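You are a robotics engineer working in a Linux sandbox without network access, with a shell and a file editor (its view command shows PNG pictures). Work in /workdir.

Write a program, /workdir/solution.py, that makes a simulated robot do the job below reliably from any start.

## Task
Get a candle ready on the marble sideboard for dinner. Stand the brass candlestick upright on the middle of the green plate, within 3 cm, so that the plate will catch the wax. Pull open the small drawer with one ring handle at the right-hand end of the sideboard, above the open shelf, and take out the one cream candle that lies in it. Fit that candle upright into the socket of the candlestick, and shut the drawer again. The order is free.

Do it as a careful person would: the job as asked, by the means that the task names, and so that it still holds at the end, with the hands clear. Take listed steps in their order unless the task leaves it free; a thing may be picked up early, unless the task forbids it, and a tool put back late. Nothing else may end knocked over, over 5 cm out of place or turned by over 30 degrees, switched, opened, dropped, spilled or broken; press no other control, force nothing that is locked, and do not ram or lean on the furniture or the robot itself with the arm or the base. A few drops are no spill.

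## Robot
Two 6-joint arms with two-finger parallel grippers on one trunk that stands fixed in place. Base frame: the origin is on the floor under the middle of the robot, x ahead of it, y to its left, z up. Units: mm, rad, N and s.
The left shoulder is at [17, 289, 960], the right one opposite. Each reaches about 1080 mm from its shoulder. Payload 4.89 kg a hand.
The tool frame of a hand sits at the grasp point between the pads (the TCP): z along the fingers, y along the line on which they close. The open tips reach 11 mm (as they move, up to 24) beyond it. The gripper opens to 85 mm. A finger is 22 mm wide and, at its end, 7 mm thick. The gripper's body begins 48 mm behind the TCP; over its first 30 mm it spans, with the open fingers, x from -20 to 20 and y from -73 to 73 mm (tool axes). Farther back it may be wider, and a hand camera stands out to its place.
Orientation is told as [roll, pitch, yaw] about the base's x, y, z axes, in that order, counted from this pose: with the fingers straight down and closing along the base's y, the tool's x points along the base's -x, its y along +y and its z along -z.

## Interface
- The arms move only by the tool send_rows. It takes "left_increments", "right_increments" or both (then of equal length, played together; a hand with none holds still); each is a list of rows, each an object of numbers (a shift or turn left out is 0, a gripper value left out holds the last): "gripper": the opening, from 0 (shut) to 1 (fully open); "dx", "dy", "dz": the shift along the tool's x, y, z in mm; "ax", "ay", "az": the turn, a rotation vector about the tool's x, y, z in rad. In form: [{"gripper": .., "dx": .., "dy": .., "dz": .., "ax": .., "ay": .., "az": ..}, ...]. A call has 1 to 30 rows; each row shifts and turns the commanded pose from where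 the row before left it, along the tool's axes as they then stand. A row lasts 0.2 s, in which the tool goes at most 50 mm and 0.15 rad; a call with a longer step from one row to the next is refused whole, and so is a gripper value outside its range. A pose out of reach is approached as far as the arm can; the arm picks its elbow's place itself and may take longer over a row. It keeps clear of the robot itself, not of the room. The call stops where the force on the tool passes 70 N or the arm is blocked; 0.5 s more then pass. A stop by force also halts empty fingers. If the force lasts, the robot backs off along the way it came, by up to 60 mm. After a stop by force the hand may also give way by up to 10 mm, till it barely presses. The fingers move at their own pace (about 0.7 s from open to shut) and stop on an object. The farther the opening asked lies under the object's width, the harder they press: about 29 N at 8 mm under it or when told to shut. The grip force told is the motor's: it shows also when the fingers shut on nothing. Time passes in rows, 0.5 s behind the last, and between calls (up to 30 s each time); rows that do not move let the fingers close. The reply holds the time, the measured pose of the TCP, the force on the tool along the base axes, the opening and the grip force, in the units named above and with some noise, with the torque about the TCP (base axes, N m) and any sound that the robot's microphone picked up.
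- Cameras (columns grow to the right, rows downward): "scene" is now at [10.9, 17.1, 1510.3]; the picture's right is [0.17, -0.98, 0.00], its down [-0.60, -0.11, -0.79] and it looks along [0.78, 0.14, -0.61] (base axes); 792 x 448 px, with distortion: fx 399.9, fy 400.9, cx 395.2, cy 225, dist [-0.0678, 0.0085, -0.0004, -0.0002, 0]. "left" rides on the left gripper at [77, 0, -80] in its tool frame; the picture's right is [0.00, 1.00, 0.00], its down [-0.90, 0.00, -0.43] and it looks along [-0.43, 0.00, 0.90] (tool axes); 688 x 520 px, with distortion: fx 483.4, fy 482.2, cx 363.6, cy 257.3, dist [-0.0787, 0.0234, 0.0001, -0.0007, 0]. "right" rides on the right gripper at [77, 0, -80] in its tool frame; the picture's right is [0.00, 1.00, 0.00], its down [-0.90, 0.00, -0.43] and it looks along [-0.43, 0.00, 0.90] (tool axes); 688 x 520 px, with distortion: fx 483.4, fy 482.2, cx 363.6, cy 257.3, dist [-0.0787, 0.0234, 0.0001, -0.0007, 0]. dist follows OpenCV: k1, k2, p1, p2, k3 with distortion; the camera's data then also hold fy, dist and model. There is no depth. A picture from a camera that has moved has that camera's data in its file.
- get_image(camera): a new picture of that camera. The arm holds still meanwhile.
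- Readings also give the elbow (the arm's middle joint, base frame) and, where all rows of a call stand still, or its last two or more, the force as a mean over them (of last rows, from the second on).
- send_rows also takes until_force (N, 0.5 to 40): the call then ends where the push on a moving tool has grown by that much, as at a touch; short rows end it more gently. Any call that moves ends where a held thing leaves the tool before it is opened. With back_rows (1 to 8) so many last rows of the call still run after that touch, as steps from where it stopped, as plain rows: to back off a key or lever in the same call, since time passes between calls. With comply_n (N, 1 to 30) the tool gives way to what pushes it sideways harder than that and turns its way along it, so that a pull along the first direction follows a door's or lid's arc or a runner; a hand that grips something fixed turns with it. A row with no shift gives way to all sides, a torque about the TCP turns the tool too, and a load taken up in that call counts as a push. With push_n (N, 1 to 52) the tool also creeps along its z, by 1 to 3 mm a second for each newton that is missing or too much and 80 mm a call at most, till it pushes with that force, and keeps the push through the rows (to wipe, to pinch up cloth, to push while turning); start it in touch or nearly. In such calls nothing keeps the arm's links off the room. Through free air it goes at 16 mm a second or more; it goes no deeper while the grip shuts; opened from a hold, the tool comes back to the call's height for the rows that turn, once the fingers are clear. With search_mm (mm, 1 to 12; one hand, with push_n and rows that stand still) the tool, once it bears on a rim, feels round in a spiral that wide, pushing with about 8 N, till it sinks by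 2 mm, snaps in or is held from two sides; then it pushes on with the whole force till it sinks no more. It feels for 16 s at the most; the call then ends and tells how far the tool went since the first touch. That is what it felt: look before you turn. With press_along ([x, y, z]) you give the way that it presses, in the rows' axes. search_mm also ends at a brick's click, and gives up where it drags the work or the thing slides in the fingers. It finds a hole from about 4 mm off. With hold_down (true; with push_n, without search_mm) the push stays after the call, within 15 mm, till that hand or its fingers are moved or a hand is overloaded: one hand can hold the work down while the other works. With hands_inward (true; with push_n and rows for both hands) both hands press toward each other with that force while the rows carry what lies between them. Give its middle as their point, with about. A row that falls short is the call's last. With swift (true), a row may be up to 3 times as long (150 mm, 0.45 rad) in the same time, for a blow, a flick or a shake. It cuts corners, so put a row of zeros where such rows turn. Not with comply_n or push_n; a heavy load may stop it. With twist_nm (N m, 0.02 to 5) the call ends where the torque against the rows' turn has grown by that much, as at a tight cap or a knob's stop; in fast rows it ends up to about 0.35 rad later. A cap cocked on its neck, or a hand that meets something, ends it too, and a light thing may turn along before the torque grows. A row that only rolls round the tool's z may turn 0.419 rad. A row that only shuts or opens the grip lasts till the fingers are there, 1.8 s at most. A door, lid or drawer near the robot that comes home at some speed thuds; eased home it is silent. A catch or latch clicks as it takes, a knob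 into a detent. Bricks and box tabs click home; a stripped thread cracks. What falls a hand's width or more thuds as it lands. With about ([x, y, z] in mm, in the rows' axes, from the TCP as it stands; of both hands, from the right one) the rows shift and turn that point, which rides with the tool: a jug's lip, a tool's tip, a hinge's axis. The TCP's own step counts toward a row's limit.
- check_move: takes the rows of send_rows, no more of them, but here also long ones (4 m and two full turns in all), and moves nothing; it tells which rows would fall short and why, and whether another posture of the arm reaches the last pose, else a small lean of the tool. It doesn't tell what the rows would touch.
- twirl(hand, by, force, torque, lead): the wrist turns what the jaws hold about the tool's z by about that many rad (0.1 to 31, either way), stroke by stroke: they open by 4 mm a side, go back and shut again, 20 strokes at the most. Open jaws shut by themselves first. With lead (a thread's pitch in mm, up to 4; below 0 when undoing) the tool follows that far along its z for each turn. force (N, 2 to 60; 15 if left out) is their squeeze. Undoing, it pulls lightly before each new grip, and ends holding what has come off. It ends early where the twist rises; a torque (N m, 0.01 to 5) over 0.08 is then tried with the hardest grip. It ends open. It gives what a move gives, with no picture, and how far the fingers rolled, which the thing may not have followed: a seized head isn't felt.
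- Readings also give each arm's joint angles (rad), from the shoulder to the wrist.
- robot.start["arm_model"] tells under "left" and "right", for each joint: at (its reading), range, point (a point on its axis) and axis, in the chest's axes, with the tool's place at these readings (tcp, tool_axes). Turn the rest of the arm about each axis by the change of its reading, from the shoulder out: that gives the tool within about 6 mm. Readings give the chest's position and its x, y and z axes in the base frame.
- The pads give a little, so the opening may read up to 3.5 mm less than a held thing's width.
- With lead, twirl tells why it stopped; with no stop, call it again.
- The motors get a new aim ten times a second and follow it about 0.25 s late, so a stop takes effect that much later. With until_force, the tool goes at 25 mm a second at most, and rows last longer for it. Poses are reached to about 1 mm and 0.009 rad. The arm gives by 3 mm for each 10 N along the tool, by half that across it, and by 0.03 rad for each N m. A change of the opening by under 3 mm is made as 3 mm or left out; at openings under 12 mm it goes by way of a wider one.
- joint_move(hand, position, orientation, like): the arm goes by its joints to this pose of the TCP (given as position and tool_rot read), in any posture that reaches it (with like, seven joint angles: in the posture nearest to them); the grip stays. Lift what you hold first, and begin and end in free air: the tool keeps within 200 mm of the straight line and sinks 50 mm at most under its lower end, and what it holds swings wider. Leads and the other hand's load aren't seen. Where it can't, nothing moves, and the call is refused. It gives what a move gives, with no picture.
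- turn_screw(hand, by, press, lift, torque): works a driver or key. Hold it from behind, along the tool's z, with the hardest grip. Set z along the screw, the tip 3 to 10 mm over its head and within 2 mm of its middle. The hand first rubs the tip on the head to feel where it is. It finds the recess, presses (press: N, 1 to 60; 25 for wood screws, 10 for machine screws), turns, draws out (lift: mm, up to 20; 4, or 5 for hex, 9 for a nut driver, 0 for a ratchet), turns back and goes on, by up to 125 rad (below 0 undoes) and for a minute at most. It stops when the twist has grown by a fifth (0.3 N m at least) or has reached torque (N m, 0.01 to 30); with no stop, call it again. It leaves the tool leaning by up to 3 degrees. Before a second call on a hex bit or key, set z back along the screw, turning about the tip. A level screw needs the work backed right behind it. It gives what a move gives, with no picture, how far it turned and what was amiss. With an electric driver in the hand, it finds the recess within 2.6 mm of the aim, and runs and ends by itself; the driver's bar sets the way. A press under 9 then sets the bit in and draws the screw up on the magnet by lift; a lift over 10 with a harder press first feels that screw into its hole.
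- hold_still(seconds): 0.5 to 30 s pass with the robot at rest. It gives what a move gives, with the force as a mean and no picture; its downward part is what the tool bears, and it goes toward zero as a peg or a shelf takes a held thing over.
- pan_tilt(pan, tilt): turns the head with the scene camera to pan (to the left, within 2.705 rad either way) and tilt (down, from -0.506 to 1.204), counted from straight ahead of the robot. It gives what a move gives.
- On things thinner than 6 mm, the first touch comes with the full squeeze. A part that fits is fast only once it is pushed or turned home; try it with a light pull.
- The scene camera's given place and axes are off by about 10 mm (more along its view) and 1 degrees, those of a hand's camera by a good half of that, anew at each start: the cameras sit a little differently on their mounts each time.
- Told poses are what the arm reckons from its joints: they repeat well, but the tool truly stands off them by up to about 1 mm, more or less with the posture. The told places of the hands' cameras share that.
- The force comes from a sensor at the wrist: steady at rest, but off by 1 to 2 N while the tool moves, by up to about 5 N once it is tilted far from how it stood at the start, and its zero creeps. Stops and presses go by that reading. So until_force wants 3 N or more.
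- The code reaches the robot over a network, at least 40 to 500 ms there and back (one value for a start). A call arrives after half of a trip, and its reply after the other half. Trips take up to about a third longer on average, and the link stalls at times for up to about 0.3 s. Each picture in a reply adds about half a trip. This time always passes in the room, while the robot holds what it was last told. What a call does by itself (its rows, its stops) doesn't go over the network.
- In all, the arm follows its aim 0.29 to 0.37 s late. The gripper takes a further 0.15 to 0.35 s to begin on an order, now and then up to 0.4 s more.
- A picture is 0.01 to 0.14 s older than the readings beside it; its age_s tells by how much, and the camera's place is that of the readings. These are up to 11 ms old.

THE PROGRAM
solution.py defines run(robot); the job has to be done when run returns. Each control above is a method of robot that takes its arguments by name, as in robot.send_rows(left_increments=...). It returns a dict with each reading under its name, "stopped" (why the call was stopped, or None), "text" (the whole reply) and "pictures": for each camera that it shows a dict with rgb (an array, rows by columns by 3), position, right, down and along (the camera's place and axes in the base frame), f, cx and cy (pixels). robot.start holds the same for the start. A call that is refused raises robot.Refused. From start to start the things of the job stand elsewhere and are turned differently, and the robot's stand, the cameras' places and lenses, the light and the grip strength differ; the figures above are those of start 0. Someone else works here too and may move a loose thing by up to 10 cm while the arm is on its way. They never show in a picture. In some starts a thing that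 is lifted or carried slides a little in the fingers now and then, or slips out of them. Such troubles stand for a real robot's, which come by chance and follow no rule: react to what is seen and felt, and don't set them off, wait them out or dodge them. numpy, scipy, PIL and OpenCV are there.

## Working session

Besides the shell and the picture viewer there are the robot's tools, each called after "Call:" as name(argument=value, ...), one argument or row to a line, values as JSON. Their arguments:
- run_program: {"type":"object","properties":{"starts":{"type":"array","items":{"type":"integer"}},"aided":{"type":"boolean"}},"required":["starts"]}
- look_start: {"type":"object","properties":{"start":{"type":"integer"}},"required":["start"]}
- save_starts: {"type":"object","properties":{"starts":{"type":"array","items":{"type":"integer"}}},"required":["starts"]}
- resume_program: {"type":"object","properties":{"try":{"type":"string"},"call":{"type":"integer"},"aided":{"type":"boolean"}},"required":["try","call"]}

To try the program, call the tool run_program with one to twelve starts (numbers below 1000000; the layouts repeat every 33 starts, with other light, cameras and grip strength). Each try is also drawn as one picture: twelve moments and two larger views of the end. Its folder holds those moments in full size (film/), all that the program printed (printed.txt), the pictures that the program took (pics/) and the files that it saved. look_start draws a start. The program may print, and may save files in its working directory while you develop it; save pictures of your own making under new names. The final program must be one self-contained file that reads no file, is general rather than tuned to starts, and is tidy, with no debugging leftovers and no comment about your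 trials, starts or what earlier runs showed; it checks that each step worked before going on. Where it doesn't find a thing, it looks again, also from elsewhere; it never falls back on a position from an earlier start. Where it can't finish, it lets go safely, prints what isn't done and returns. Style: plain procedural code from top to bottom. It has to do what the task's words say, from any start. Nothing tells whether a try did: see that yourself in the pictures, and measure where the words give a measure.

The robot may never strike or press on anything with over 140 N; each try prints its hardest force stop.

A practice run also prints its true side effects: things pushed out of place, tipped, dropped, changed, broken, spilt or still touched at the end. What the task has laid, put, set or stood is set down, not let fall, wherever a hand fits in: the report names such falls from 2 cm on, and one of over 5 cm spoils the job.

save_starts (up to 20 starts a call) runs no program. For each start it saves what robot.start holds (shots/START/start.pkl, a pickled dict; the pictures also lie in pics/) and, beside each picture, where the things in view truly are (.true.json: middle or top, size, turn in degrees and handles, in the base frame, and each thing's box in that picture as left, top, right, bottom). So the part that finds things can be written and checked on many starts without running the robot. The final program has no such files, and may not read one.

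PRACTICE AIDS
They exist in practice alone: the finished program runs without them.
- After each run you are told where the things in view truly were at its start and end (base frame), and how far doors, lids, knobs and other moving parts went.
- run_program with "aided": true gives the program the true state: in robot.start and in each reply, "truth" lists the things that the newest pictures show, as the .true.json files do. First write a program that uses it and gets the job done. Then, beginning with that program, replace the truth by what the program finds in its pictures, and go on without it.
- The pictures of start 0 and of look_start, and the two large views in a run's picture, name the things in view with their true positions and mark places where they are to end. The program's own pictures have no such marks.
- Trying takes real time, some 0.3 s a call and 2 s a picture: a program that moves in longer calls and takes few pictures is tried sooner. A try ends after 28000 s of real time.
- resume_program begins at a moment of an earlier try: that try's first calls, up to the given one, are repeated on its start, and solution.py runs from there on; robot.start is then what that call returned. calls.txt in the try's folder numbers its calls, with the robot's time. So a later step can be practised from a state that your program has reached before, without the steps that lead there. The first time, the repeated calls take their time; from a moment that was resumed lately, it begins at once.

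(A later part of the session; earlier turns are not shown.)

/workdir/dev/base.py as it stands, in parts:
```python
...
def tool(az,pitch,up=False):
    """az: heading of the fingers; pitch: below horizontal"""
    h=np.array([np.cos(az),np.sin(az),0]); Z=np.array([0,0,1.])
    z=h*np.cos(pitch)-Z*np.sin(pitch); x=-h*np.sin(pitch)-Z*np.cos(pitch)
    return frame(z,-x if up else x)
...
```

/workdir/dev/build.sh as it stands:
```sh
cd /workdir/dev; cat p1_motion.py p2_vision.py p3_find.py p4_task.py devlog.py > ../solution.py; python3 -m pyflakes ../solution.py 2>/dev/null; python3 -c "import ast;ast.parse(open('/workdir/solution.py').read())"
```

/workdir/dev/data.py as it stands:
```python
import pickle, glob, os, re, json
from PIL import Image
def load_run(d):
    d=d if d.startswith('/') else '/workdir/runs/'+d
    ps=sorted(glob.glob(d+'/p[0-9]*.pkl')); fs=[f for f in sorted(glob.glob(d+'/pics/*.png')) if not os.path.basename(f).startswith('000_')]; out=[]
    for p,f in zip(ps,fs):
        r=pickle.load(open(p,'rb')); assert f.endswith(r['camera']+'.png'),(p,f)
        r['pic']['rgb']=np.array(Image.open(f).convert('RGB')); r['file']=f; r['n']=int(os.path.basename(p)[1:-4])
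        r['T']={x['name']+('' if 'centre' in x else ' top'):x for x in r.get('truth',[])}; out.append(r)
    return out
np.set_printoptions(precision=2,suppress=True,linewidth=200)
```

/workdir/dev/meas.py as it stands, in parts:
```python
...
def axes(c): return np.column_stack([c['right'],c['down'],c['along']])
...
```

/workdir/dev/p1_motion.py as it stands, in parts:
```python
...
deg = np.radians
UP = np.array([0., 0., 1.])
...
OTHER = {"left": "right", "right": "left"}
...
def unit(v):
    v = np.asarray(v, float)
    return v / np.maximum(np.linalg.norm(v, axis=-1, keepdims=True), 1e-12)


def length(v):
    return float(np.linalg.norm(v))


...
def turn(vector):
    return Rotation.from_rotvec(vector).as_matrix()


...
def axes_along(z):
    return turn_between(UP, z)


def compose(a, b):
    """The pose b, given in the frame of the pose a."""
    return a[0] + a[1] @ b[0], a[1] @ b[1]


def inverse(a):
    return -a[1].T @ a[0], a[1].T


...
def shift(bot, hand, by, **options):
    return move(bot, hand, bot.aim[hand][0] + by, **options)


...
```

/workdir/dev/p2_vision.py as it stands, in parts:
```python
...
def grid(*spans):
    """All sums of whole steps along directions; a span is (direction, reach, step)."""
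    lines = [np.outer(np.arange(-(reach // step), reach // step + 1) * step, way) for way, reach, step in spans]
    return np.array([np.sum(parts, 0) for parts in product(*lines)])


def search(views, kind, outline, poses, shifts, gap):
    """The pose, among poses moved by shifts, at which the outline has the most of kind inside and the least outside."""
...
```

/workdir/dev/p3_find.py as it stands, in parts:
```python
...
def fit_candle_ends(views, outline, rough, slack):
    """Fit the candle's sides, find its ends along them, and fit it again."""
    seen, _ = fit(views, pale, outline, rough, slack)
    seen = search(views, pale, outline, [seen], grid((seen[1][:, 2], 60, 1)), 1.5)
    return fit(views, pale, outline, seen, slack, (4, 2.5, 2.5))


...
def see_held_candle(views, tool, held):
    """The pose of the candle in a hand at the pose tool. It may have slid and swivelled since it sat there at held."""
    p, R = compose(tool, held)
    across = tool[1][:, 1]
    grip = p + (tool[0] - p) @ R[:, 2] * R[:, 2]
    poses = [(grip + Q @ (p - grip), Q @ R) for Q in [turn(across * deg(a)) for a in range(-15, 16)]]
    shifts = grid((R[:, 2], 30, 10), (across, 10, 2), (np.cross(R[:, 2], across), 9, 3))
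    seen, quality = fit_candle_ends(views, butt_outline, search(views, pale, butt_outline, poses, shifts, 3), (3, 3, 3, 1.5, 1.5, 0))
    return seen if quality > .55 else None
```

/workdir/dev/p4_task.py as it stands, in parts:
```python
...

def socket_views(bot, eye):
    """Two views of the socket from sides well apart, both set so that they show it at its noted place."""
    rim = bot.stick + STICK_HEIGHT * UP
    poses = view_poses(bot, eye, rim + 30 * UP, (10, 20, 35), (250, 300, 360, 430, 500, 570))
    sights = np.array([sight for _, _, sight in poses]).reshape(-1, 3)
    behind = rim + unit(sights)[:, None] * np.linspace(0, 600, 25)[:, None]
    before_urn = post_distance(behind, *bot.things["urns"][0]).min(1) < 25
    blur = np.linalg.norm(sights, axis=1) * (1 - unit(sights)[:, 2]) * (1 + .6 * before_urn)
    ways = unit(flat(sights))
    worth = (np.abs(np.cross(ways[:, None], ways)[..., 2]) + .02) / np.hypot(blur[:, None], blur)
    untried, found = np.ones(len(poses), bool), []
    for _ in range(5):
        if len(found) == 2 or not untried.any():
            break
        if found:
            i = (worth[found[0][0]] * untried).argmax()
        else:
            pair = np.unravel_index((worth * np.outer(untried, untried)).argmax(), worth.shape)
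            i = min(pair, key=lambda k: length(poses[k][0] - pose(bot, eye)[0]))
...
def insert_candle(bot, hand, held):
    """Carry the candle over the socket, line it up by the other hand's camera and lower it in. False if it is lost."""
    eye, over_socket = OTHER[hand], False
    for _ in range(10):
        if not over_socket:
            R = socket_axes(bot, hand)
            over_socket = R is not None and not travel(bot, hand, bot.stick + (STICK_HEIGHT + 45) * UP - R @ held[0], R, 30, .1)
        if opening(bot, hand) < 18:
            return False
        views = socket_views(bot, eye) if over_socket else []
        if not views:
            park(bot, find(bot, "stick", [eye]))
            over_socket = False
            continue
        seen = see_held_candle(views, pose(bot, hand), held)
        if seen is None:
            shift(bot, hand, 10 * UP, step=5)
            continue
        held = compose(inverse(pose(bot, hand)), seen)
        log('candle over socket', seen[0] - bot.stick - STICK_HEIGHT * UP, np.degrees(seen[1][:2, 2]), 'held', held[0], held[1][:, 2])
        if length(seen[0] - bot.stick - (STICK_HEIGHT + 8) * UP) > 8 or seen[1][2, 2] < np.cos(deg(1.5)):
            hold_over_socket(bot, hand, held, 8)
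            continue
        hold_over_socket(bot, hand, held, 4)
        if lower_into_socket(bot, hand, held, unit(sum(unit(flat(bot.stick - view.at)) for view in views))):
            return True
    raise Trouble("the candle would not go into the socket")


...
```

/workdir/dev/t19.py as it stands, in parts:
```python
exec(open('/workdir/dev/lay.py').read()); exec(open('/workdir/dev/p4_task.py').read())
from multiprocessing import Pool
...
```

```bash
cd /workdir/dev; cat > t22.py <<'E'
exec(open('/workdir/dev/lib.py').read())
from multiprocessing import Pool
import time
D=pickle.load(open('/tmp/pairs.pkl','rb'))
def variants(views,tool,held):
    p, R = compose(tool, held); across = tool[1][:, 1]
    grip = p + (tool[0] - p) @ R[:, 2] * R[:, 2]
    poses = [(grip + Q @ (p - grip), Q @ R) for Q in [turn(across * deg(a)) for a in range(-15, 16)]]
    shifts = grid((R[:, 2], 30, 10), (across, 10, 2), (np.cross(R[:, 2], across), 9, 3))
    S=(3, 3, 3, 1.5, 1.5, 0)
    return [fit_candle_ends(views, butt_outline, search(views, pale, butt_outline, poses, shifts, g), S) for g in (3,2,1.3,.8)]
def job(i):
    d=D[i]; views=[Record(**{**vars(v),'rgb':v.rgb.astype(np.float32)}) for v in d['views']]; tool=d['tool']; rng=np.random.default_rng(i)
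    base=(np.array([-153.,0,53]),axes_along(unit([.966,0,-.259]))); res=[]
    for k in range(2):
        Q=turn([0,deg(rng.uniform(-6,6)),0]); g=np.array([4.,0,15]); held=(g+Q@(base[0]+rng.uniform(-12,12)*base[1][:,2]-g)+[0,rng.uniform(-1,1),0],Q@base[1])
        res.append(variants(views,tool,held))
    best=max(sum(res,[]),key=lambda f:f[1]); h=compose(inverse(tool),best[0])
    E=np.array([[length(f[0][0]-best[0][0]) for f in r] for r in res]); Qs=np.array([[f[1] for f in r] for r in res])
    return d['name'],best[1],h[0],E,Qs
with Pool(2) as P:
    tot=0
    for name,q,h,E,Qs in P.imap(job,range(len(D))):
        tot=tot+(E>1.2).sum(0)
        if (E>1.2).any() or q<.8: print(name,round(q,2),h,'err',E.round(1).tolist(),'q',Qs.round(2).tolist(),flush=True)
    print(tot)
E
time python3 t22.py
```

```text
016_start61:87 0.8 [-153.22    1.38   57.58] err [[0.0, 0.0, 0.0, 0.0], [0.0, 0.0, 0.1, 0.1]] q [[0.8, 0.8, 0.8, 0.8], [0.8, 0.8, 0.79, 0.78]]
016_start63:79 0.79 [-152.88    0.25   56.93] err [[0.0, 0.0, 0.0, 0.0], [0.6, 0.0, 0.6, 0.0]] q [[0.79, 0.79, 0.79, 0.79], [0.68, 0.79, 0.68, 0.79]]
016_start63:88 0.77 [-152.76    0.11   57.1 ] err [[0.6, 0.0, 0.0, 0.0], [0.6, 0.0, 0.0, 0.0]] q [[0.72, 0.77, 0.77, 0.77], [0.71, 0.77, 0.77, 0.77]]
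017_start1:78 0.78 [-152.38    1.72   56.87] err [[0.0, 0.0, 0.0, 0.0], [0.0, 0.0, 0.0, 0.0]] q [[0.78, 0.78, 0.78, 0.78], [0.78, 0.78, 0.78, 0.78]]
020_start64:88 0.77 [-154.55   -1.07   48.86] err [[0.0, 0.0, 0.0, 0.0], [0.0, 0.0, 0.0, 0.0]] q [[0.77, 0.77, 0.77, 0.77], [0.77, 0.77, 0.77, 0.77]]
020_start64:97 0.76 [-154.67   -0.41   48.76] err [[10.9, 0.0, 0.0, 0.0], [10.9, 10.8, 10.8, 0.0]] q [[0.42, 0.76, 0.76, 0.76], [0.42, 0.42, 0.42, 0.76]]
020_start64:104 0.79 [-154.62   -0.91   49.01] err [[10.0, 0.0, 0.0, 0.0], [10.0, 0.0, 0.0, 0.0]] q [[0.46, 0.79, 0.79, 0.79], [0.46, 0.79, 0.79, 0.79]]
020_start64:111 0.76 [-154.76   -0.99   49.05] err [[10.2, 10.2, 0.0, 0.0], [10.2, 10.2, 0.0, 0.0]] q [[0.47, 0.47, 0.76, 0.76], [0.48, 0.48, 0.76, 0.76]]
020_start64:118 0.76 [-154.42   -1.89   49.17] err [[10.6, 10.6, 0.0, 0.0], [10.6, 10.6, 0.0, 0.0]] q [[0.49, 0.49, 0.76, 0.76], [0.49, 0.49, 0.76, 0.76]]
020_start64:125 0.77 [-154.8    -1.07   48.78] err [[10.2, 0.0, 0.0, 0.0], [10.2, 10.2, 0.0, 0.0]] q [[0.51, 0.77, 0.77, 0.77], [0.5, 0.5, 0.77, 0.77]]
020_start64:132 0.76 [-155.16   -1.3    48.97] err [[10.4, 10.4, 0.0, 0.0], [10.4, 10.4, 0.0, 0.0]] q [[0.5, 0.5, 0.75, 0.75], [0.51, 0.51, 0.76, 0.75]]
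020_start64:139 0.77 [-154.96   -1.69   48.54] err [[9.7, 0.0, 0.0, 0.0], [9.7, 9.7, 0.0, 0.0]] q [[0.55, 0.77, 0.77, 0.77], [0.55, 0.56, 0.77, 0.77]]
020_start64:148 0.7 [-155.02   -0.59   48.52] err [[0.0, 0.0, 0.0, 0.0], [0.0, 0.0, 0.0, 0.0]] q [[0.7, 0.7, 0.7, 0.7], [0.7, 0.7, 0.69, 0.7]]
020_start64:156 0.78 [-154.59   -0.73   48.69] err [[10.9, 10.9, 10.9, 0.0], [10.9, 0.0, 0.0, 0.0]] q [[0.45, 0.45, 0.45, 0.78], [0.45, 0.78, 0.78, 0.78]]
Still running in the background as job /tmp/bash_jobs.1000/4e4f98d762e6 (pid 6280).
```

```bash
tail -5 /tmp/bash_jobs.1000/4e4f98d762e6/stdout; cat /tmp/bash_jobs.1000/4e4f98d762e6/stderr
```

```text
020_start64:132 0.76 [-155.16   -1.3    48.97] err [[10.4, 10.4, 0.0, 0.0], [10.4, 10.4, 0.0, 0.0]] q [[0.5, 0.5, 0.75, 0.75], [0.51, 0.51, 0.76, 0.75]]
020_start64:139 0.77 [-154.96   -1.69   48.54] err [[9.7, 0.0, 0.0, 0.0], [9.7, 9.7, 0.0, 0.0]] q [[0.55, 0.77, 0.77, 0.77], [0.55, 0.56, 0.77, 0.77]]
020_start64:148 0.7 [-155.02   -0.59   48.52] err [[0.0, 0.0, 0.0, 0.0], [0.0, 0.0, 0.0, 0.0]] q [[0.7, 0.7, 0.7, 0.7], [0.7, 0.7, 0.69, 0.7]]
020_start64:156 0.78 [-154.59   -0.73   48.69] err [[10.9, 10.9, 10.9, 0.0], [10.9, 0.0, 0.0, 0.0]] q [[0.45, 0.45, 0.45, 0.78], [0.45, 0.78, 0.78, 0.78]]
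[16 10  2  0]

real	10m4.139s
user	17m44.574s
sys	1m54.249s
```

```bash
cd /workdir/dev; python3 - <<'E'
s=open('p3_find.py').read()
old=s[s.index("    seen, quality = fit_candle_ends(views, butt_outline, search("):]
new='''    roughs = [search(views, pale, butt_outline, poses, shifts, gap) for gap in (.8, 3)]
    fits = [fit_candle_ends(views, butt_outline, rough, (3, 3, 3, 1.5, 1.5, 0)) for rough in roughs]
    seen, quality = max(fits, key=lambda found: found[1])
    return seen if quality > .6 else None
'''
open('p3_find.py','w').write(s.replace(old,new))
s=open('p4_task.py').read()
s=s.replace('''def socket_views(bot, eye):
    """Two views of the socket from sides well apart, both set so that they show it at its noted place."""
''','''def socket_views(bot, eye, unclear):
    """Two views of the socket from sides well apart, both set so that they show it at its noted place.
    Views like the unclear ones are taken less readily."""
''')
s=s.replace('''(1 + .6 * before_urn)
''','''(1 + .6 * before_urn)
    for view in unclear:
        blur *= 1 + (unit(sights) @ view.axes[:, 2] > np.cos(deg(12)))
''')
s=s.replace("    eye, over_socket = OTHER[hand], False\n    for _ in range(10):","    eye, over_socket, unclear = OTHER[hand], False, []\n    for _ in range(14):")
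s=s.replace("socket_views(bot, eye) if over_socket","socket_views(bot, eye, unclear) if over_socket")
s=s.replace('''        if seen is None:
            shift(bot, hand, 10 * UP, step=5)
''','''        if seen is None:
            unclear += views
            shift(bot, hand, 10 * UP, step=5)
''')
open('p4_task.py','w').write(s)
E
grep -h "fit fitted" ../runs/01[5-9]_*/log.txt ../runs/02*/log.txt | awk '{print $4}' | sort -n | tr '\n' ' '
```

```text
0.52 0.54 0.57 0.57 0.58 0.58 0.6 0.63 0.63 0.65 0.66 0.67 0.68 0.7 0.7 0.71 0.71 0.72 0.75 0.78 0.8 0.8 0.81 0.84 0.84 0.85 0.86 0.87 0.88 0.92 0.94 0.94 0.96 0.97 0.97 0.97 0.97 0.97 0.98 1.0 1.0 1.0 1.0 
```

```bash
cd /workdir/dev; sh build.sh
```

```text
(no output)
```

Call:
run_program(
  starts=[64,97,120,122,126,130,147,148,100,102,104,106],
)

```text
start 64: the program ran to its end; ended at 277 s after 127 calls; force stops 0; side effects: none; picture: runs/021_start64/film.png
truly, at the start (base frame, mm): candle drawer middle [798.0, 593.0, 818.0], slid to 0.0 (shut 0.0, open 400.0); brass candlestick middle [477.0, 908.0, 1006.0], turned 4.0 degrees; side plate top [692.0, 489.0, 936.0], turned 32.0 degrees; candlestick socket top [477.0, 908.0, 1050.0], turned 4.0 degrees
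truly, at the end (base frame, mm): candle drawer middle [798.0, 593.0, 818.0], slid to -0.0 (shut 0.0, open 400.0); brass candlestick middle [693.0, 487.0, 1012.0], turned -35.0 degrees; side plate top [692.0, 489.0, 936.0], turned 32.0 degrees; spare candle middle [694.0, 487.0, 1234.0], turned 51.0 degrees; candlestick socket top [693.0, 487.0, 1056.0], turned -35.0 degrees; side plate middle [692.0, 489.0, 940.0], turned 32.0 degrees; candle drawer ring middle [634.0, 429.0, 833.0], turned to 1.5 degrees (shut 0.0, open 120.0); silver drawer ring middle [309.0, 754.0, 832.0], turned to 0.0 degrees (shut 0.0, open 120.0)
truly, parts that move: candle drawer slides from 0 (shut) to 400 (open) mm: 0 at the start, 0 to 381.3 on the way, -0 at the end; candle drawer ring turns from 0 (shut) to 120 (open) degrees: 0 at the start, 0 to 85.3 on the way, 1.5 at the end; silver drawer ring turns from 0 (shut) to 120 (open) degrees: 0 at the start, 0 to 0 on the way, 0 at the end; drawer key turns from 0 (shut) to 90 (open) degrees: -0 at the start, -0 to -0 on the way, -0 at the end; silver drawer slides from 0 (shut) to 400 (open) mm: 0 at the start, 0 to 0 on the way, 0 at the end
The candle stands ready on the plate and the drawer is shut.

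start 97: the program ran to its end; ended at 333 s after 162 calls; force stops 0; side effects: none; picture: runs/021_start97/film.png
truly, at the start (base frame, mm): candle drawer middle [798.0, 593.0, 818.0], slid to 0.0 (shut 0.0, open 400.0); brass candlestick middle [477.0, 908.0, 1006.0], turned 4.0 degrees; side plate top [692.0, 489.0, 936.0], turned 32.0 degrees; silk marigold middle [715.0, 818.0, 1182.0], turned -45.0 degrees; silk marigold middle [759.0, 815.0, 1182.0], turned -45.0 degrees; silk marigold middle [769.0, 833.0, 1217.0], turned -45.0 degrees; silk daisy middle [794.0, 850.0, 1182.0], turned -45.0 degrees; side plate middle [692.0, 489.0, 940.0], turned 32.0 degrees
truly, at the end (base frame, mm): candle drawer middle [798.0, 593.0, 818.0], slid to -0.0 (shut 0.0, open 400.0); brass candlestick middle [696.0, 487.0, 1012.0], turned -33.0 degrees; side plate top [692.0, 489.0, 936.0], turned 32.0 degrees; spare candle middle [696.0, 486.0, 1234.0], turned 111.0 degrees; candlestick socket top [696.0, 487.0, 1056.0], turned -33.0 degrees; side plate middle [692.0, 489.0, 940.0], turned 32.0 degrees; candle drawer ring middle [634.0, 429.0, 833.0], turned to 1.6 degrees (shut 0.0, open 120.0); silver drawer ring middle [309.0, 754.0, 832.0], turned to 0.0 degrees (shut 0.0, open 120.0)
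truly, parts that move: candle drawer slides from 0 (shut) to 400 (open) mm: 0 at the start, 0 to 384 on the way, -0 at the end; candle drawer ring turns from 0 (shut) to 120 (open) degrees: 0 at the start, 0 to 78.6 on the way, 1.6 at the end; silver drawer ring turns from 0 (shut) to 120 (open) degrees: 0 at the start, 0 to 0 on the way, 0 at the end; drawer key turns from 0 (shut) to 90 (open) degrees: -0 at the start, -0 to -0 on the way, -0 at the end; silver drawer slides from 0 (shut) to 400 (open) mm: 0 at the start, 0 to 0 on the way, 0 at the end
The candle stands ready on the plate and the drawer is shut.

start 120: the program ran to its end; ended at 354 s after 133 calls; force stops 0; side effects: none; picture: runs/021_start120/film.png
truly, at the start (base frame, mm): candle drawer middle [834.0, 487.0, 818.0], slid to 0.0 (shut 0.0, open 400.0); brass candlestick middle [468.0, 703.0, 1006.0], turned -109.0 degrees; side plate top [687.0, 580.0, 936.0], turned 55.0 degrees; candlestick socket top [468.0, 703.0, 1050.0], turned -109.0 degrees
truly, at the end (base frame, mm): candle drawer middle [834.0, 487.0, 818.0], slid to -0.0 (shut 0.0, open 400.0); brass candlestick middle [687.0, 582.0, 1012.0], turned -158.0 degrees; side plate top [687.0, 580.0, 936.0], turned 55.0 degrees; spare candle middle [686.0, 582.0, 1234.0], turned 60.0 degrees; candlestick socket top [687.0, 582.0, 1056.0], turned -158.0 degrees; silver drawer ring middle [344.0, 648.0, 832.0], turned to 0.0 degrees (shut 0.0, open 120.0); side plate middle [687.0, 580.0, 940.0], turned 55.0 degrees; candle drawer ring middle [669.0, 323.0, 833.0], turned to 1.7 degrees (shut 0.0, open 120.0)
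truly, parts that move: candle drawer slides from 0 (shut) to 400 (open) mm: 0 at the start, 0 to 382.7 on the way, -0 at the end; silver drawer ring turns from 0 (shut) to 120 (open) degrees: 0 at the start, 0 to 0 on the way, 0 at the end; candle drawer ring turns from 0 (shut) to 120 (open) degrees: 0 at the start, 0 to 80.3 on the way, 1.7 at the end; drawer key turns from 0 (shut) to 90 (open) degrees: -0 at the start, -0 to -0 on the way, -0 at the end
The candle stands ready on the plate and the drawer is shut.

start 122: the program ran to its end; ended at 285 s after 119 calls; force stops 0; side effects: none; picture: runs/021_start122/film.png
truly, at the start (base frame, mm): candle drawer middle [798.0, 593.0, 818.0], slid to 0.0 (shut 0.0, open 400.0); brass candlestick middle [314.0, 863.0, 1006.0], turned 62.0 degrees; side plate top [602.0, 581.0, 936.0], turned -150.0 degrees; candlestick socket top [314.0, 863.0, 1050.0], turned 62.0 degrees
truly, at the end (base frame, mm): candle drawer middle [798.0, 593.0, 818.0], slid to -0.0 (shut 0.0, open 400.0); brass candlestick middle [603.0, 581.0, 1012.0], turned 8.0 degrees; side plate top [602.0, 581.0, 936.0], turned -150.0 degrees; spare candle middle [604.0, 581.0, 1234.0], turned 72.0 degrees; candlestick socket top [603.0, 581.0, 1056.0], turned 8.0 degrees; side plate middle [602.0, 581.0, 940.0], turned -150.0 degrees; candle drawer ring middle [634.0, 429.0, 833.0], turned to 1.7 degrees (shut 0.0, open 120.0); silver drawer ring middle [309.0, 755.0, 832.0], turned to 0.0 degrees (shut 0.0, open 120.0)
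truly, parts that move: candle drawer slides from 0 (shut) to 400 (open) mm: 0 at the start, 0 to 383.7 on the way, -0 at the end; candle drawer ring turns from 0 (shut) to 120 (open) degrees: 0 at the start, 0 to 76.6 on the way, 1.7 at the end; silver drawer ring turns from 0 (shut) to 120 (open) degrees: 0 at the start, 0 to 0 on the way, 0 at the end; drawer key turns from 0 (shut) to 90 (open) degrees: -0 at the start, -0 to -0 on the way, -0 at the end; silver drawer slides from 0 (shut) to 400 (open) mm: 0 at the start, 0 to 0 on the way, 0 at the end
The candle stands ready on the plate and the drawer is shut.

start 126: the program ran to its end; ended at 420 s after 216 calls; force stops 0; side effects: none; picture: runs/021_start126/film.png
truly, at the start (base frame, mm): candle drawer middle [763.0, 558.0, 818.0], slid to 0.0 (shut 0.0, open 400.0); brass candlestick middle [258.0, 903.0, 1006.0], turned 29.0 degrees; side plate top [602.0, 642.0, 936.0], turned -152.0 degrees; candlestick socket top [258.0, 903.0, 1050.0], turned 29.0 degrees
truly, at the end (base frame, mm): candle drawer middle [763.0, 558.0, 818.0], slid to -0.0 (shut 0.0, open 400.0); brass candlestick middle [602.0, 644.0, 1012.0], turned -33.0 degrees; side plate top [602.0, 642.0, 936.0], turned -152.0 degrees; spare candle middle [602.0, 644.0, 1234.0], turned 78.0 degrees; candlestick socket top [602.0, 644.0, 1056.0], turned -33.0 degrees; candle drawer ring middle [598.0, 394.0, 833.0], turned to 1.5 degrees (shut 0.0, open 120.0); side plate middle [602.0, 642.0, 940.0], turned -152.0 degrees; silver drawer ring middle [273.0, 719.0, 832.0], turned to 0.0 degrees (shut 0.0, open 120.0)
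truly, parts that move: candle drawer slides from 0 (shut) to 400 (open) mm: 0 at the start, 0 to 383.6 on the way, -0 at the end; candle drawer ring turns from 0 (shut) to 120 (open) degrees: 0 at the start, 0 to 82.5 on the way, 1.5 at the end; silver drawer ring turns from 0 (shut) to 120 (open) degrees: 0 at the start, 0 to 0 on the way, 0 at the end; drawer key turns from 0 (shut) to 90 (open) degrees: -0 at the start, -0 to -0 on the way, -0 at the end; silver drawer slides from 0 (shut) to 400 (open) mm: 0 at the start, 0 to 0 on the way, 0 at the end
The candle stands ready on the plate and the drawer is shut.

start 130: the program ran to its end; ended at 281 s after 136 calls; force stops 0; side effects: none; picture: runs/021_start130/film.png
truly, at the start (base frame, mm): candle drawer middle [798.0, 593.0, 818.0], slid to 0.0 (shut 0.0, open 400.0); brass candlestick middle [476.0, 908.0, 1006.0], turned 4.0 degrees; side plate top [691.0, 490.0, 936.0], turned 32.0 degrees; candlestick socket top [476.0, 908.0, 1050.0], turned 4.0 degrees; silk marigold middle [691.0, 834.0, 1208.0], turned -45.0 degrees; silk daisy middle [642.0, 887.0, 1181.0], turned -45.0 degrees; silk marigold middle [714.0, 818.0, 1182.0], turned -45.0 degrees; silk marigold middle [686.0, 864.0, 1242.0], turned -45.0 degrees; silk daisy middle [735.0, 825.0, 1224.0], turned -45.0 degrees
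truly, at the end (base frame, mm): candle drawer middle [798.0, 593.0, 818.0], slid to -0.0 (shut 0.0, open 400.0); brass candlestick middle [689.0, 487.0, 1012.0], turned -32.0 degrees; side plate top [691.0, 490.0, 936.0], turned 32.0 degrees; spare candle middle [690.0, 486.0, 1234.0], turned 51.0 degrees; candlestick socket top [689.0, 487.0, 1056.0], turned -32.0 degrees; side plate middle [691.0, 490.0, 940.0], turned 32.0 degrees; candle drawer ring middle [634.0, 429.0, 833.0], turned to 1.6 degrees (shut 0.0, open 120.0); silver drawer ring middle [309.0, 755.0, 832.0], turned to 0.0 degrees (shut 0.0, open 120.0)
truly, parts that move: candle drawer slides from 0 (shut) to 400 (open) mm: 0 at the start, 0 to 383.7 on the way, -0 at the end; candle drawer ring turns from 0 (shut) to 120 (open) degrees: 0 at the start, 0 to 78.1 on the way, 1.6 at the end; silver drawer ring turns from 0 (shut) to 120 (open) degrees: 0 at the start, 0 to 0 on the way, 0 at the end; drawer key turns from 0 (shut) to 90 (open) degrees: -0 at the start, -0 to -0 on the way, -0 at the end; silver drawer slides from 0 (shut) to 400 (open) mm: 0 at the start, 0 to 0 on the way, 0 at the end
The candle stands ready on the plate and the drawer is shut.

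start 147: the program ran to its end; ended at 302 s after 130 calls; force stops 0; side effects: none; picture: runs/021_start147/film.png
truly, at the start (base frame, mm): candle drawer middle [833.0, 629.0, 818.0], slid to 0.0 (shut 0.0, open 400.0); brass candlestick middle [415.0, 809.0, 1006.0], turned 3.0 degrees; side plate top [746.0, 630.0, 936.0], turned -98.0 degrees; candlestick socket top [415.0, 809.0, 1050.0], turned 3.0 degrees
truly, at the end (base frame, mm): candle drawer middle [833.0, 629.0, 818.0], slid to -0.0 (shut 0.0, open 400.0); brass candlestick middle [742.0, 623.0, 1012.0], turned -39.0 degrees; side plate top [746.0, 630.0, 936.0], turned -98.0 degrees; spare candle middle [742.0, 624.0, 1234.0], turned 62.0 degrees; candlestick socket top [742.0, 623.0, 1056.0], turned -39.0 degrees; candle drawer ring middle [669.0, 464.0, 833.0], turned to 1.7 degrees (shut 0.0, open 120.0)
truly, parts that move: candle drawer slides from 0 (shut) to 400 (open) mm: 0 at the start, 0 to 383.4 on the way, -0 at the end; candle drawer ring turns from 0 (shut) to 120 (open) degrees: 0 at the start, 0 to 76.9 on the way, 1.7 at the end; silver drawer ring turns from 0 (shut) to 120 (open) degrees: 0 at the start, 0 to 0 on the way, 0 at the end; drawer key turns from 0 (shut) to 90 (open) degrees: -0 at the start, -0 to -0 on the way, -0 at the end; silver drawer slides from 0 (shut) to 400 (open) mm: 0 at the start, 0 to 0 on the way, 0 at the end
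The candle stands ready on the plate and the drawer is shut.

start 148: the program ran to its end; ended at 304 s after 145 calls; force stops 0; side effects: none; picture: runs/021_start148/film.png
truly, at the start (base frame, mm): candle drawer middle [763.0, 558.0, 818.0], slid to 0.0 (shut 0.0, open 400.0); brass candlestick middle [412.0, 848.0, 1006.0], turned -1.0 degrees; side plate top [589.0, 612.0, 936.0], turned 116.0 degrees; candlestick socket top [412.0, 848.0, 1050.0], turned -1.0 degrees
truly, at the end (base frame, mm): candle drawer middle [763.0, 558.0, 818.0], slid to -0.0 (shut 0.0, open 400.0); brass candlestick middle [589.0, 614.0, 1012.0], turned -32.0 degrees; side plate top [589.0, 612.0, 936.0], turned 116.0 degrees; spare candle middle [588.0, 614.0, 1234.0], turned 75.0 degrees; candlestick socket top [589.0, 614.0, 1056.0], turned -32.0 degrees; side plate middle [589.0, 612.0, 940.0], turned 116.0 degrees; candle drawer ring middle [598.0, 394.0, 833.0], turned to 1.6 degrees (shut 0.0, open 120.0); silver drawer ring middle [273.0, 719.0, 832.0], turned to 0.0 degrees (shut 0.0, open 120.0)
truly, parts that move: candle drawer slides from 0 (shut) to 400 (open) mm: 0 at the start, 0 to 383.1 on the way, -0 at the end; candle drawer ring turns from 0 (shut) to 120 (open) degrees: 0 at the start, 0 to 81.1 on the way, 1.6 at the end; silver drawer ring turns from 0 (shut) to 120 (open) degrees: 0 at the start, 0 to 0 on the way, 0 at the end; drawer key turns from 0 (shut) to 90 (open) degrees: -0 at the start, -0 to -0 on the way, -0 at the end; silver drawer slides from 0 (shut) to 400 (open) mm: 0 at the start, 0 to 0 on the way, 0 at the end
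The candle stands ready on the plate and the drawer is shut.

start 100: the program ran to its end; ended at 348 s after 135 calls; force stops 0; side effects: none; picture: runs/021_start100/film.png
truly, at the start (base frame, mm): candle drawer middle [934.0, -195.0, 818.0], slid to 0.0 (shut 0.0, open 400.0); brass candlestick middle [850.0, 416.0, 1006.0], turned -58.0 degrees; side plate top [854.0, 72.0, 936.0], turned -117.0 degrees; candlestick socket top [850.0, 416.0, 1050.0], turned -58.0 degrees
truly, at the end (base frame, mm): candle drawer middle [934.0, -195.0, 818.0], slid to -0.0 (shut 0.0, open 400.0); brass candlestick middle [855.0, 73.0, 1012.0], turned -93.0 degrees; side plate top [854.0, 72.0, 936.0], turned -117.0 degrees; spare candle middle [855.0, 73.0, 1234.0], turned 137.0 degrees; candlestick socket top [855.0, 73.0, 1056.0], turned -93.0 degrees
truly, parts that move: candle drawer slides from 0 (shut) to 400 (open) mm: 0 at the start, 0 to 384.7 on the way, -0 at the end; candle drawer ring turns from 0 (shut) to 120 (open) degrees: 0 at the start, 0 to 77.5 on the way, 1.5 at the end; drawer key turns from 0 (shut) to 90 (open) degrees: -0 at the start, -0 to -0 on the way, -0 at the end; silver drawer ring turns from 0 (shut) to 120 (open) degrees: 0 at the start, 0 to 0 on the way, 0 at the end; silver drawer slides from 0 (shut) to 400 (open) mm: 0 at the start, 0 to 0 on the way, 0 at the end
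The candle stands ready on the plate and the drawer is shut.

start 102: the program ran to its end; ended at 289 s after 119 calls; force stops 0; side effects: none; picture: runs/021_start102/film.png
truly, at the start (base frame, mm): candle drawer middle [984.0, -245.0, 818.0], slid to 0.0 (shut 0.0, open 400.0); brass candlestick middle [978.0, 272.0, 1006.0], turned -42.0 degrees; side plate top [841.0, -100.0, 936.0], turned -148.0 degrees; candlestick socket top [978.0, 272.0, 1050.0], turned -42.0 degrees
truly, at the end (base frame, mm): candle drawer middle [984.0, -245.0, 818.0], slid to -0.0 (shut 0.0, open 400.0); brass candlestick middle [841.0, -98.0, 1012.0], turned -66.0 degrees; side plate top [841.0, -100.0, 936.0], turned -148.0 degrees; spare candle middle [841.0, -97.0, 1234.0], turned 127.0 degrees; candlestick socket top [841.0, -98.0, 1056.0], turned -66.0 degrees
truly, parts that move: candle drawer slides from 0 (shut) to 400 (open) mm: 0 at the start, 0 to 384.8 on the way, -0 at the end; candle drawer ring turns from 0 (shut) to 120 (open) degrees: 0 at the start, 0 to 75.7 on the way, 1.6 at the end; silver drawer ring turns from 0 (shut) to 120 (open) degrees: 0 at the start, 0 to 0 on the way, 0 at the end; drawer key turns from 0 (shut) to 90 (open) degrees: -0 at the start, -0 to -0 on the way, -0 at the end; silver drawer slides from 0 (shut) to 400 (open) mm: 0 at the start, 0 to 0 on the way, 0 at the end
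The candle stands ready on the plate and the drawer is shut.

start 104: the program ran to its end; ended at 292 s after 127 calls; force stops 0; side effects: none; picture: runs/021_start104/film.png
truly, at the start (base frame, mm): candle drawer middle [984.0, -245.0, 818.0], slid to 0.0 (shut 0.0, open 400.0); brass candlestick middle [884.0, 263.0, 1006.0], turned 128.0 degrees; side plate top [898.0, -154.0, 936.0], turned -45.0 degrees
truly, at the end (base frame, mm): candle drawer middle [984.0, -245.0, 818.0], slid to -0.0 (shut 0.0, open 400.0); brass candlestick middle [896.0, -154.0, 1012.0], turned 110.0 degrees; side plate top [898.0, -154.0, 936.0], turned -45.0 degrees; spare candle middle [895.0, -155.0, 1234.0], turned 123.0 degrees; candlestick socket top [896.0, -154.0, 1056.0], turned 110.0 degrees
truly, parts that move: candle drawer slides from 0 (shut) to 400 (open) mm: 0 at the start, 0 to 382 on the way, -0 at the end; candle drawer ring turns from 0 (shut) to 120 (open) degrees: 0 at the start, 0 to 77.1 on the way, 1.5 at the end; silver drawer ring turns from 0 (shut) to 120 (open) degrees: 0 at the start, 0 to 0 on the way, 0 at the end; drawer key turns from 0 (shut) to 90 (open) degrees: -0 at the start, -0 to -0 on the way, -0 at the end; silver drawer slides from 0 (shut) to 400 (open) mm: 0 at the start, 0 to 0 on the way, 0 at the end
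The candle stands ready on the plate and the drawer is shut.

start 106: the program ran to its end; ended at 324 s after 132 calls; force stops 0; side effects: none; picture: runs/021_start106/film.png
truly, at the start (base frame, mm): candle drawer middle [984.0, -195.0, 818.0], slid to 0.0 (shut 0.0, open 400.0); brass candlestick middle [869.0, 360.0, 1006.0], turned 24.0 degrees; side plate top [843.0, -91.0, 936.0], turned 154.0 degrees
truly, at the end (base frame, mm): candle drawer middle [984.0, -195.0, 818.0], slid to -0.0 (shut 0.0, open 400.0); brass candlestick middle [847.0, -92.0, 1012.0], turned -18.0 degrees; side plate top [843.0, -91.0, 936.0], turned 154.0 degrees; spare candle middle [847.0, -93.0, 1234.0], turned 128.0 degrees; candlestick socket top [847.0, -92.0, 1056.0], turned -18.0 degrees
truly, parts that move: candle drawer slides from 0 (shut) to 400 (open) mm: 0 at the start, 0 to 381.1 on the way, -0 at the end; candle drawer ring turns from 0 (shut) to 120 (open) degrees: 0 at the start, 0 to 78.7 on the way, 1.6 at the end; silver drawer ring turns from 0 (shut) to 120 (open) degrees: 0 at the start, 0 to 0 on the way, 0 at the end; drawer key turns from 0 (shut) to 90 (open) degrees: -0 at the start, -0 to -0 on the way, -0 at the end; silver drawer slides from 0 (shut) to 400 (open) mm: 0 at the start, 0 to 0 on the way, 0 at the end
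The candle stands ready on the plate and the drawer is shut.
```

```bash
cd /workdir; python3 dev/summ.py '021_*' | cut -c1-520
```

```text
021_start100 sticks 1 rings 1 candles 1 F (12, '123shut_drawer>move') # cpu 27.64
    slab:100,100 plate:97,100,93,76,88,89 clear_stick:95,10,0,91,90,89,89,93,83,83,82,97,95,91,97,80,78 ring:80,89,85 candle:53,55,99,99,100 butt:97,97,97,97,94,94,94,94 fitted:94
    o[-0.15 -0.95 42.86][-0.37 0.65] o[0.72 0.81 7.59][ 0.14 -0.07] n0:32 n0:32
021_start102 sticks 1 rings 1 candles 1 F (12, '107shut_drawer>move') # cpu 24.71
    slab:99,90 plate:92,100,78,91,91 clear_stick:97,11,18,90,90,79,92,95,91,91,96,80,89 ring:82,88,90 candle:56,68,98,98,100 butt:94,93,93,93,96,96,96,96 fitted:98
    o[-2.62 -0.08 41.66][0.1 0.65] o[-0.49 0.88 7.36][0.24 0.09] n0:32 n0:32
021_start104 sticks 1 rings 1 candles 1 F (12, '115shut_drawer>move') # cpu 25.41
    slab:100,77 plate:61,100,81,89,89 clear_stick:91,96,93,93,81,85,91,95,94,99,92,77,84 ring:80,85,84 candle:53,55,99,99,100 butt:97,97,97,96,83,83,83,83 fitted:56
    # EARLY 26.0 o[ -7.04 -11.08 38.62][4.13 4.57] o[0.7 0.08 6.96][ 0.15 -0.66] n0:32 n0:32
021_start106 sticks 1 rings 1 candles 1 F (9, '67open_drawer') # cpu 30.06
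    slab:100,100 plate:97,99,100,74,91,92 clear_stick:95,11,0,92,86,10,0,93,84,85,93,94,94,96,91,81,89 ring:82,89,86 candle:55,56,99,99,100 butt:94,94,93,94,88,88,65,65 fitted:68
    o[-4.29 -0.82 42.57][0.8 0.56] o[-0.57 -0.83 7.51][-0.13 -0.05] n0:32 n0:32
021_start120 sticks 1 rings 1 candles 1 F (14, '121shut_drawer>move') # cpu 30.64
    slab:100,94 plate:72,93,99,66,88,89 clear_stick:60,100,100,90,68,100,80,81,83,90,92,94,96,80,77 ring:80,90,88 candle:62,60,99,99,100 butt:95,95,95,95,89,89,89,89 fitted:91
    o[-6.5 1.12 39.95][ 2.57 -0.83] o[ 2.68 -0.11 7.79][-0.17 0.5 ] n0:32 n0:32
021_start122 sticks 1 rings 1 candles 1 F (9, '96_candle>lower_into_socket>rest') # cpu 27.06
    slab:100,99 plate:48,99,60,88,86 clear_stick:92,6,0,94,74,80,86,98,95,93,98,81,80 ring:77,88,88 candle:57,65,99,99,100 butt:84,84,83,84,80,80,65,81 fitted:94
    o[-3.39 0.49 36.81][ 1.11 -0.34] o[ 0.07 -0.15 7.9 ][-0.01 0.07] n0:30 n0:30
021_start126 sticks 1 rings 1 candles 1 F (14, '204shut_drawer>move') # cpu 51.43
    slab:97,83 plate:34,24,34,34,32,42,40,39,26,38,38,37,42,39,97,93,60,87,84 clear_stick:48,19,53,25,16,84,25,32,17,51,24,23,84,25,10,5,11,13,96,72,13,0,92,81,81,84,94,91,90,92,75,79 ring:77,88,86 candle:57,61,98,98,100 butt:93,95,94,95,90,90,90,90 fitted:96
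    o[-5.03 0.47 39.78][ 0.78 -0.31] o[-2.1 0.51 8.73][ 0.37 -0.12] n0:32 n0:32
021_start130 sticks 1 rings 1 candles 1 F (12, '124shut_drawer>move') # cpu 26.31
    slab:100,100 plate:82,93,79,83,84 clear_stick:87,7,0,93,91,84,89,88,91,96,88,85,81 ring:77,91,86 candle:68,63,98,98,100 butt:73,73,45,43,71,71,35,38 fitted:96
    # EARLY 6.9 o[-3.99 0.86 41.08][ 1.09 -0.43] o[-1.22 0.32 8.12][ 0.27 -0.21] n0:32 n0:32
021_start147 sticks 1 rings 1 candles 1 F (13, '62open_drawer') # cpu 25.68
    slab:98,100 plate:56,99,66,89,89 clear_stick:95,9,0,91,86,85,83,81,79,83,81,82,79 ring:78,85,88 candle:56,55,99,99,100 butt:96,96,96,96,94,94,94,94 fitted:95
    # EARLY 27.3 o[-7.98 -0.05 43.57][ 2.61 -1.15] o[-0.94 -1.5 9.39][0.09 0.59] n0:31 n0:31
021_start148 sticks 1 rings 1 candles 3 F (9, '60open_drawer') # cpu 28.77
    slab:100,78 plate:43,28,56,96,77,89,89 clear_stick:96,6,0,93,82,83,90,93,93,93,88,82,79 ring:82,85,85 candle:54,57,98,99,100,56,61,98,98,100 butt:97,97,97,97,90,88,81,88 fitted:98
    
     STOP 77 fit_candle>take_candle stopped in row 5 (left hand): the held thing left the tool; the commanded pose is now the measured one
     o[-10.76 2.53 42.92][ 5.8 -0.31] o[0.24 0.74 5.46][0.02 0.26] n0:35 n0:35
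021_start64 sticks 1 rings 1 candles 1 F (13, '115shut_drawer>move') # cpu 31.95
    slab:99,100 plate:71,93,74,81,82 clear_stick:98,9,0,91,88,81,86,94,96,93,91,85,78 ring:78,90,90 candle:55,55,98,98,100 butt:74,74,45,43,71,71,42,45 fitted:93
    o[-7.21 1.08 43.99][ 3.28 -1.62] o[-0.68 -1.48 8.48][0.52 0.36] n0:32 n0:32
021_start97 sticks 1 rings 1 candles 5 F (8, '55open_drawer') # cpu 29.15
    slab:99,97 plate:83,94,79,86,90 clear_stick:95,9,0,93,86,87,92,91,94,93,91,81,83 ring:83,90,89 candle:56,56,99,99,100,65,64,97,97,100,60,60,98,99,100 butt:76,76,42,42,75,75,40,40 fitted:94
    
     STOP 71 fit_candle>take_candle stopped in row 7 (left hand): the held thing left the tool; the commanded pose is now the measured one
     
     STOP 86 fit_candle>take_candle stopped in row 8 (left hand): the held thing left the tool; the commanded pose is now the measured one
     o[-3.15 1.37 40.71][ 1.9 -1.04] o[ 0.33 -0.23 8.81][0.22 0.19] n0:32 n0:32
```

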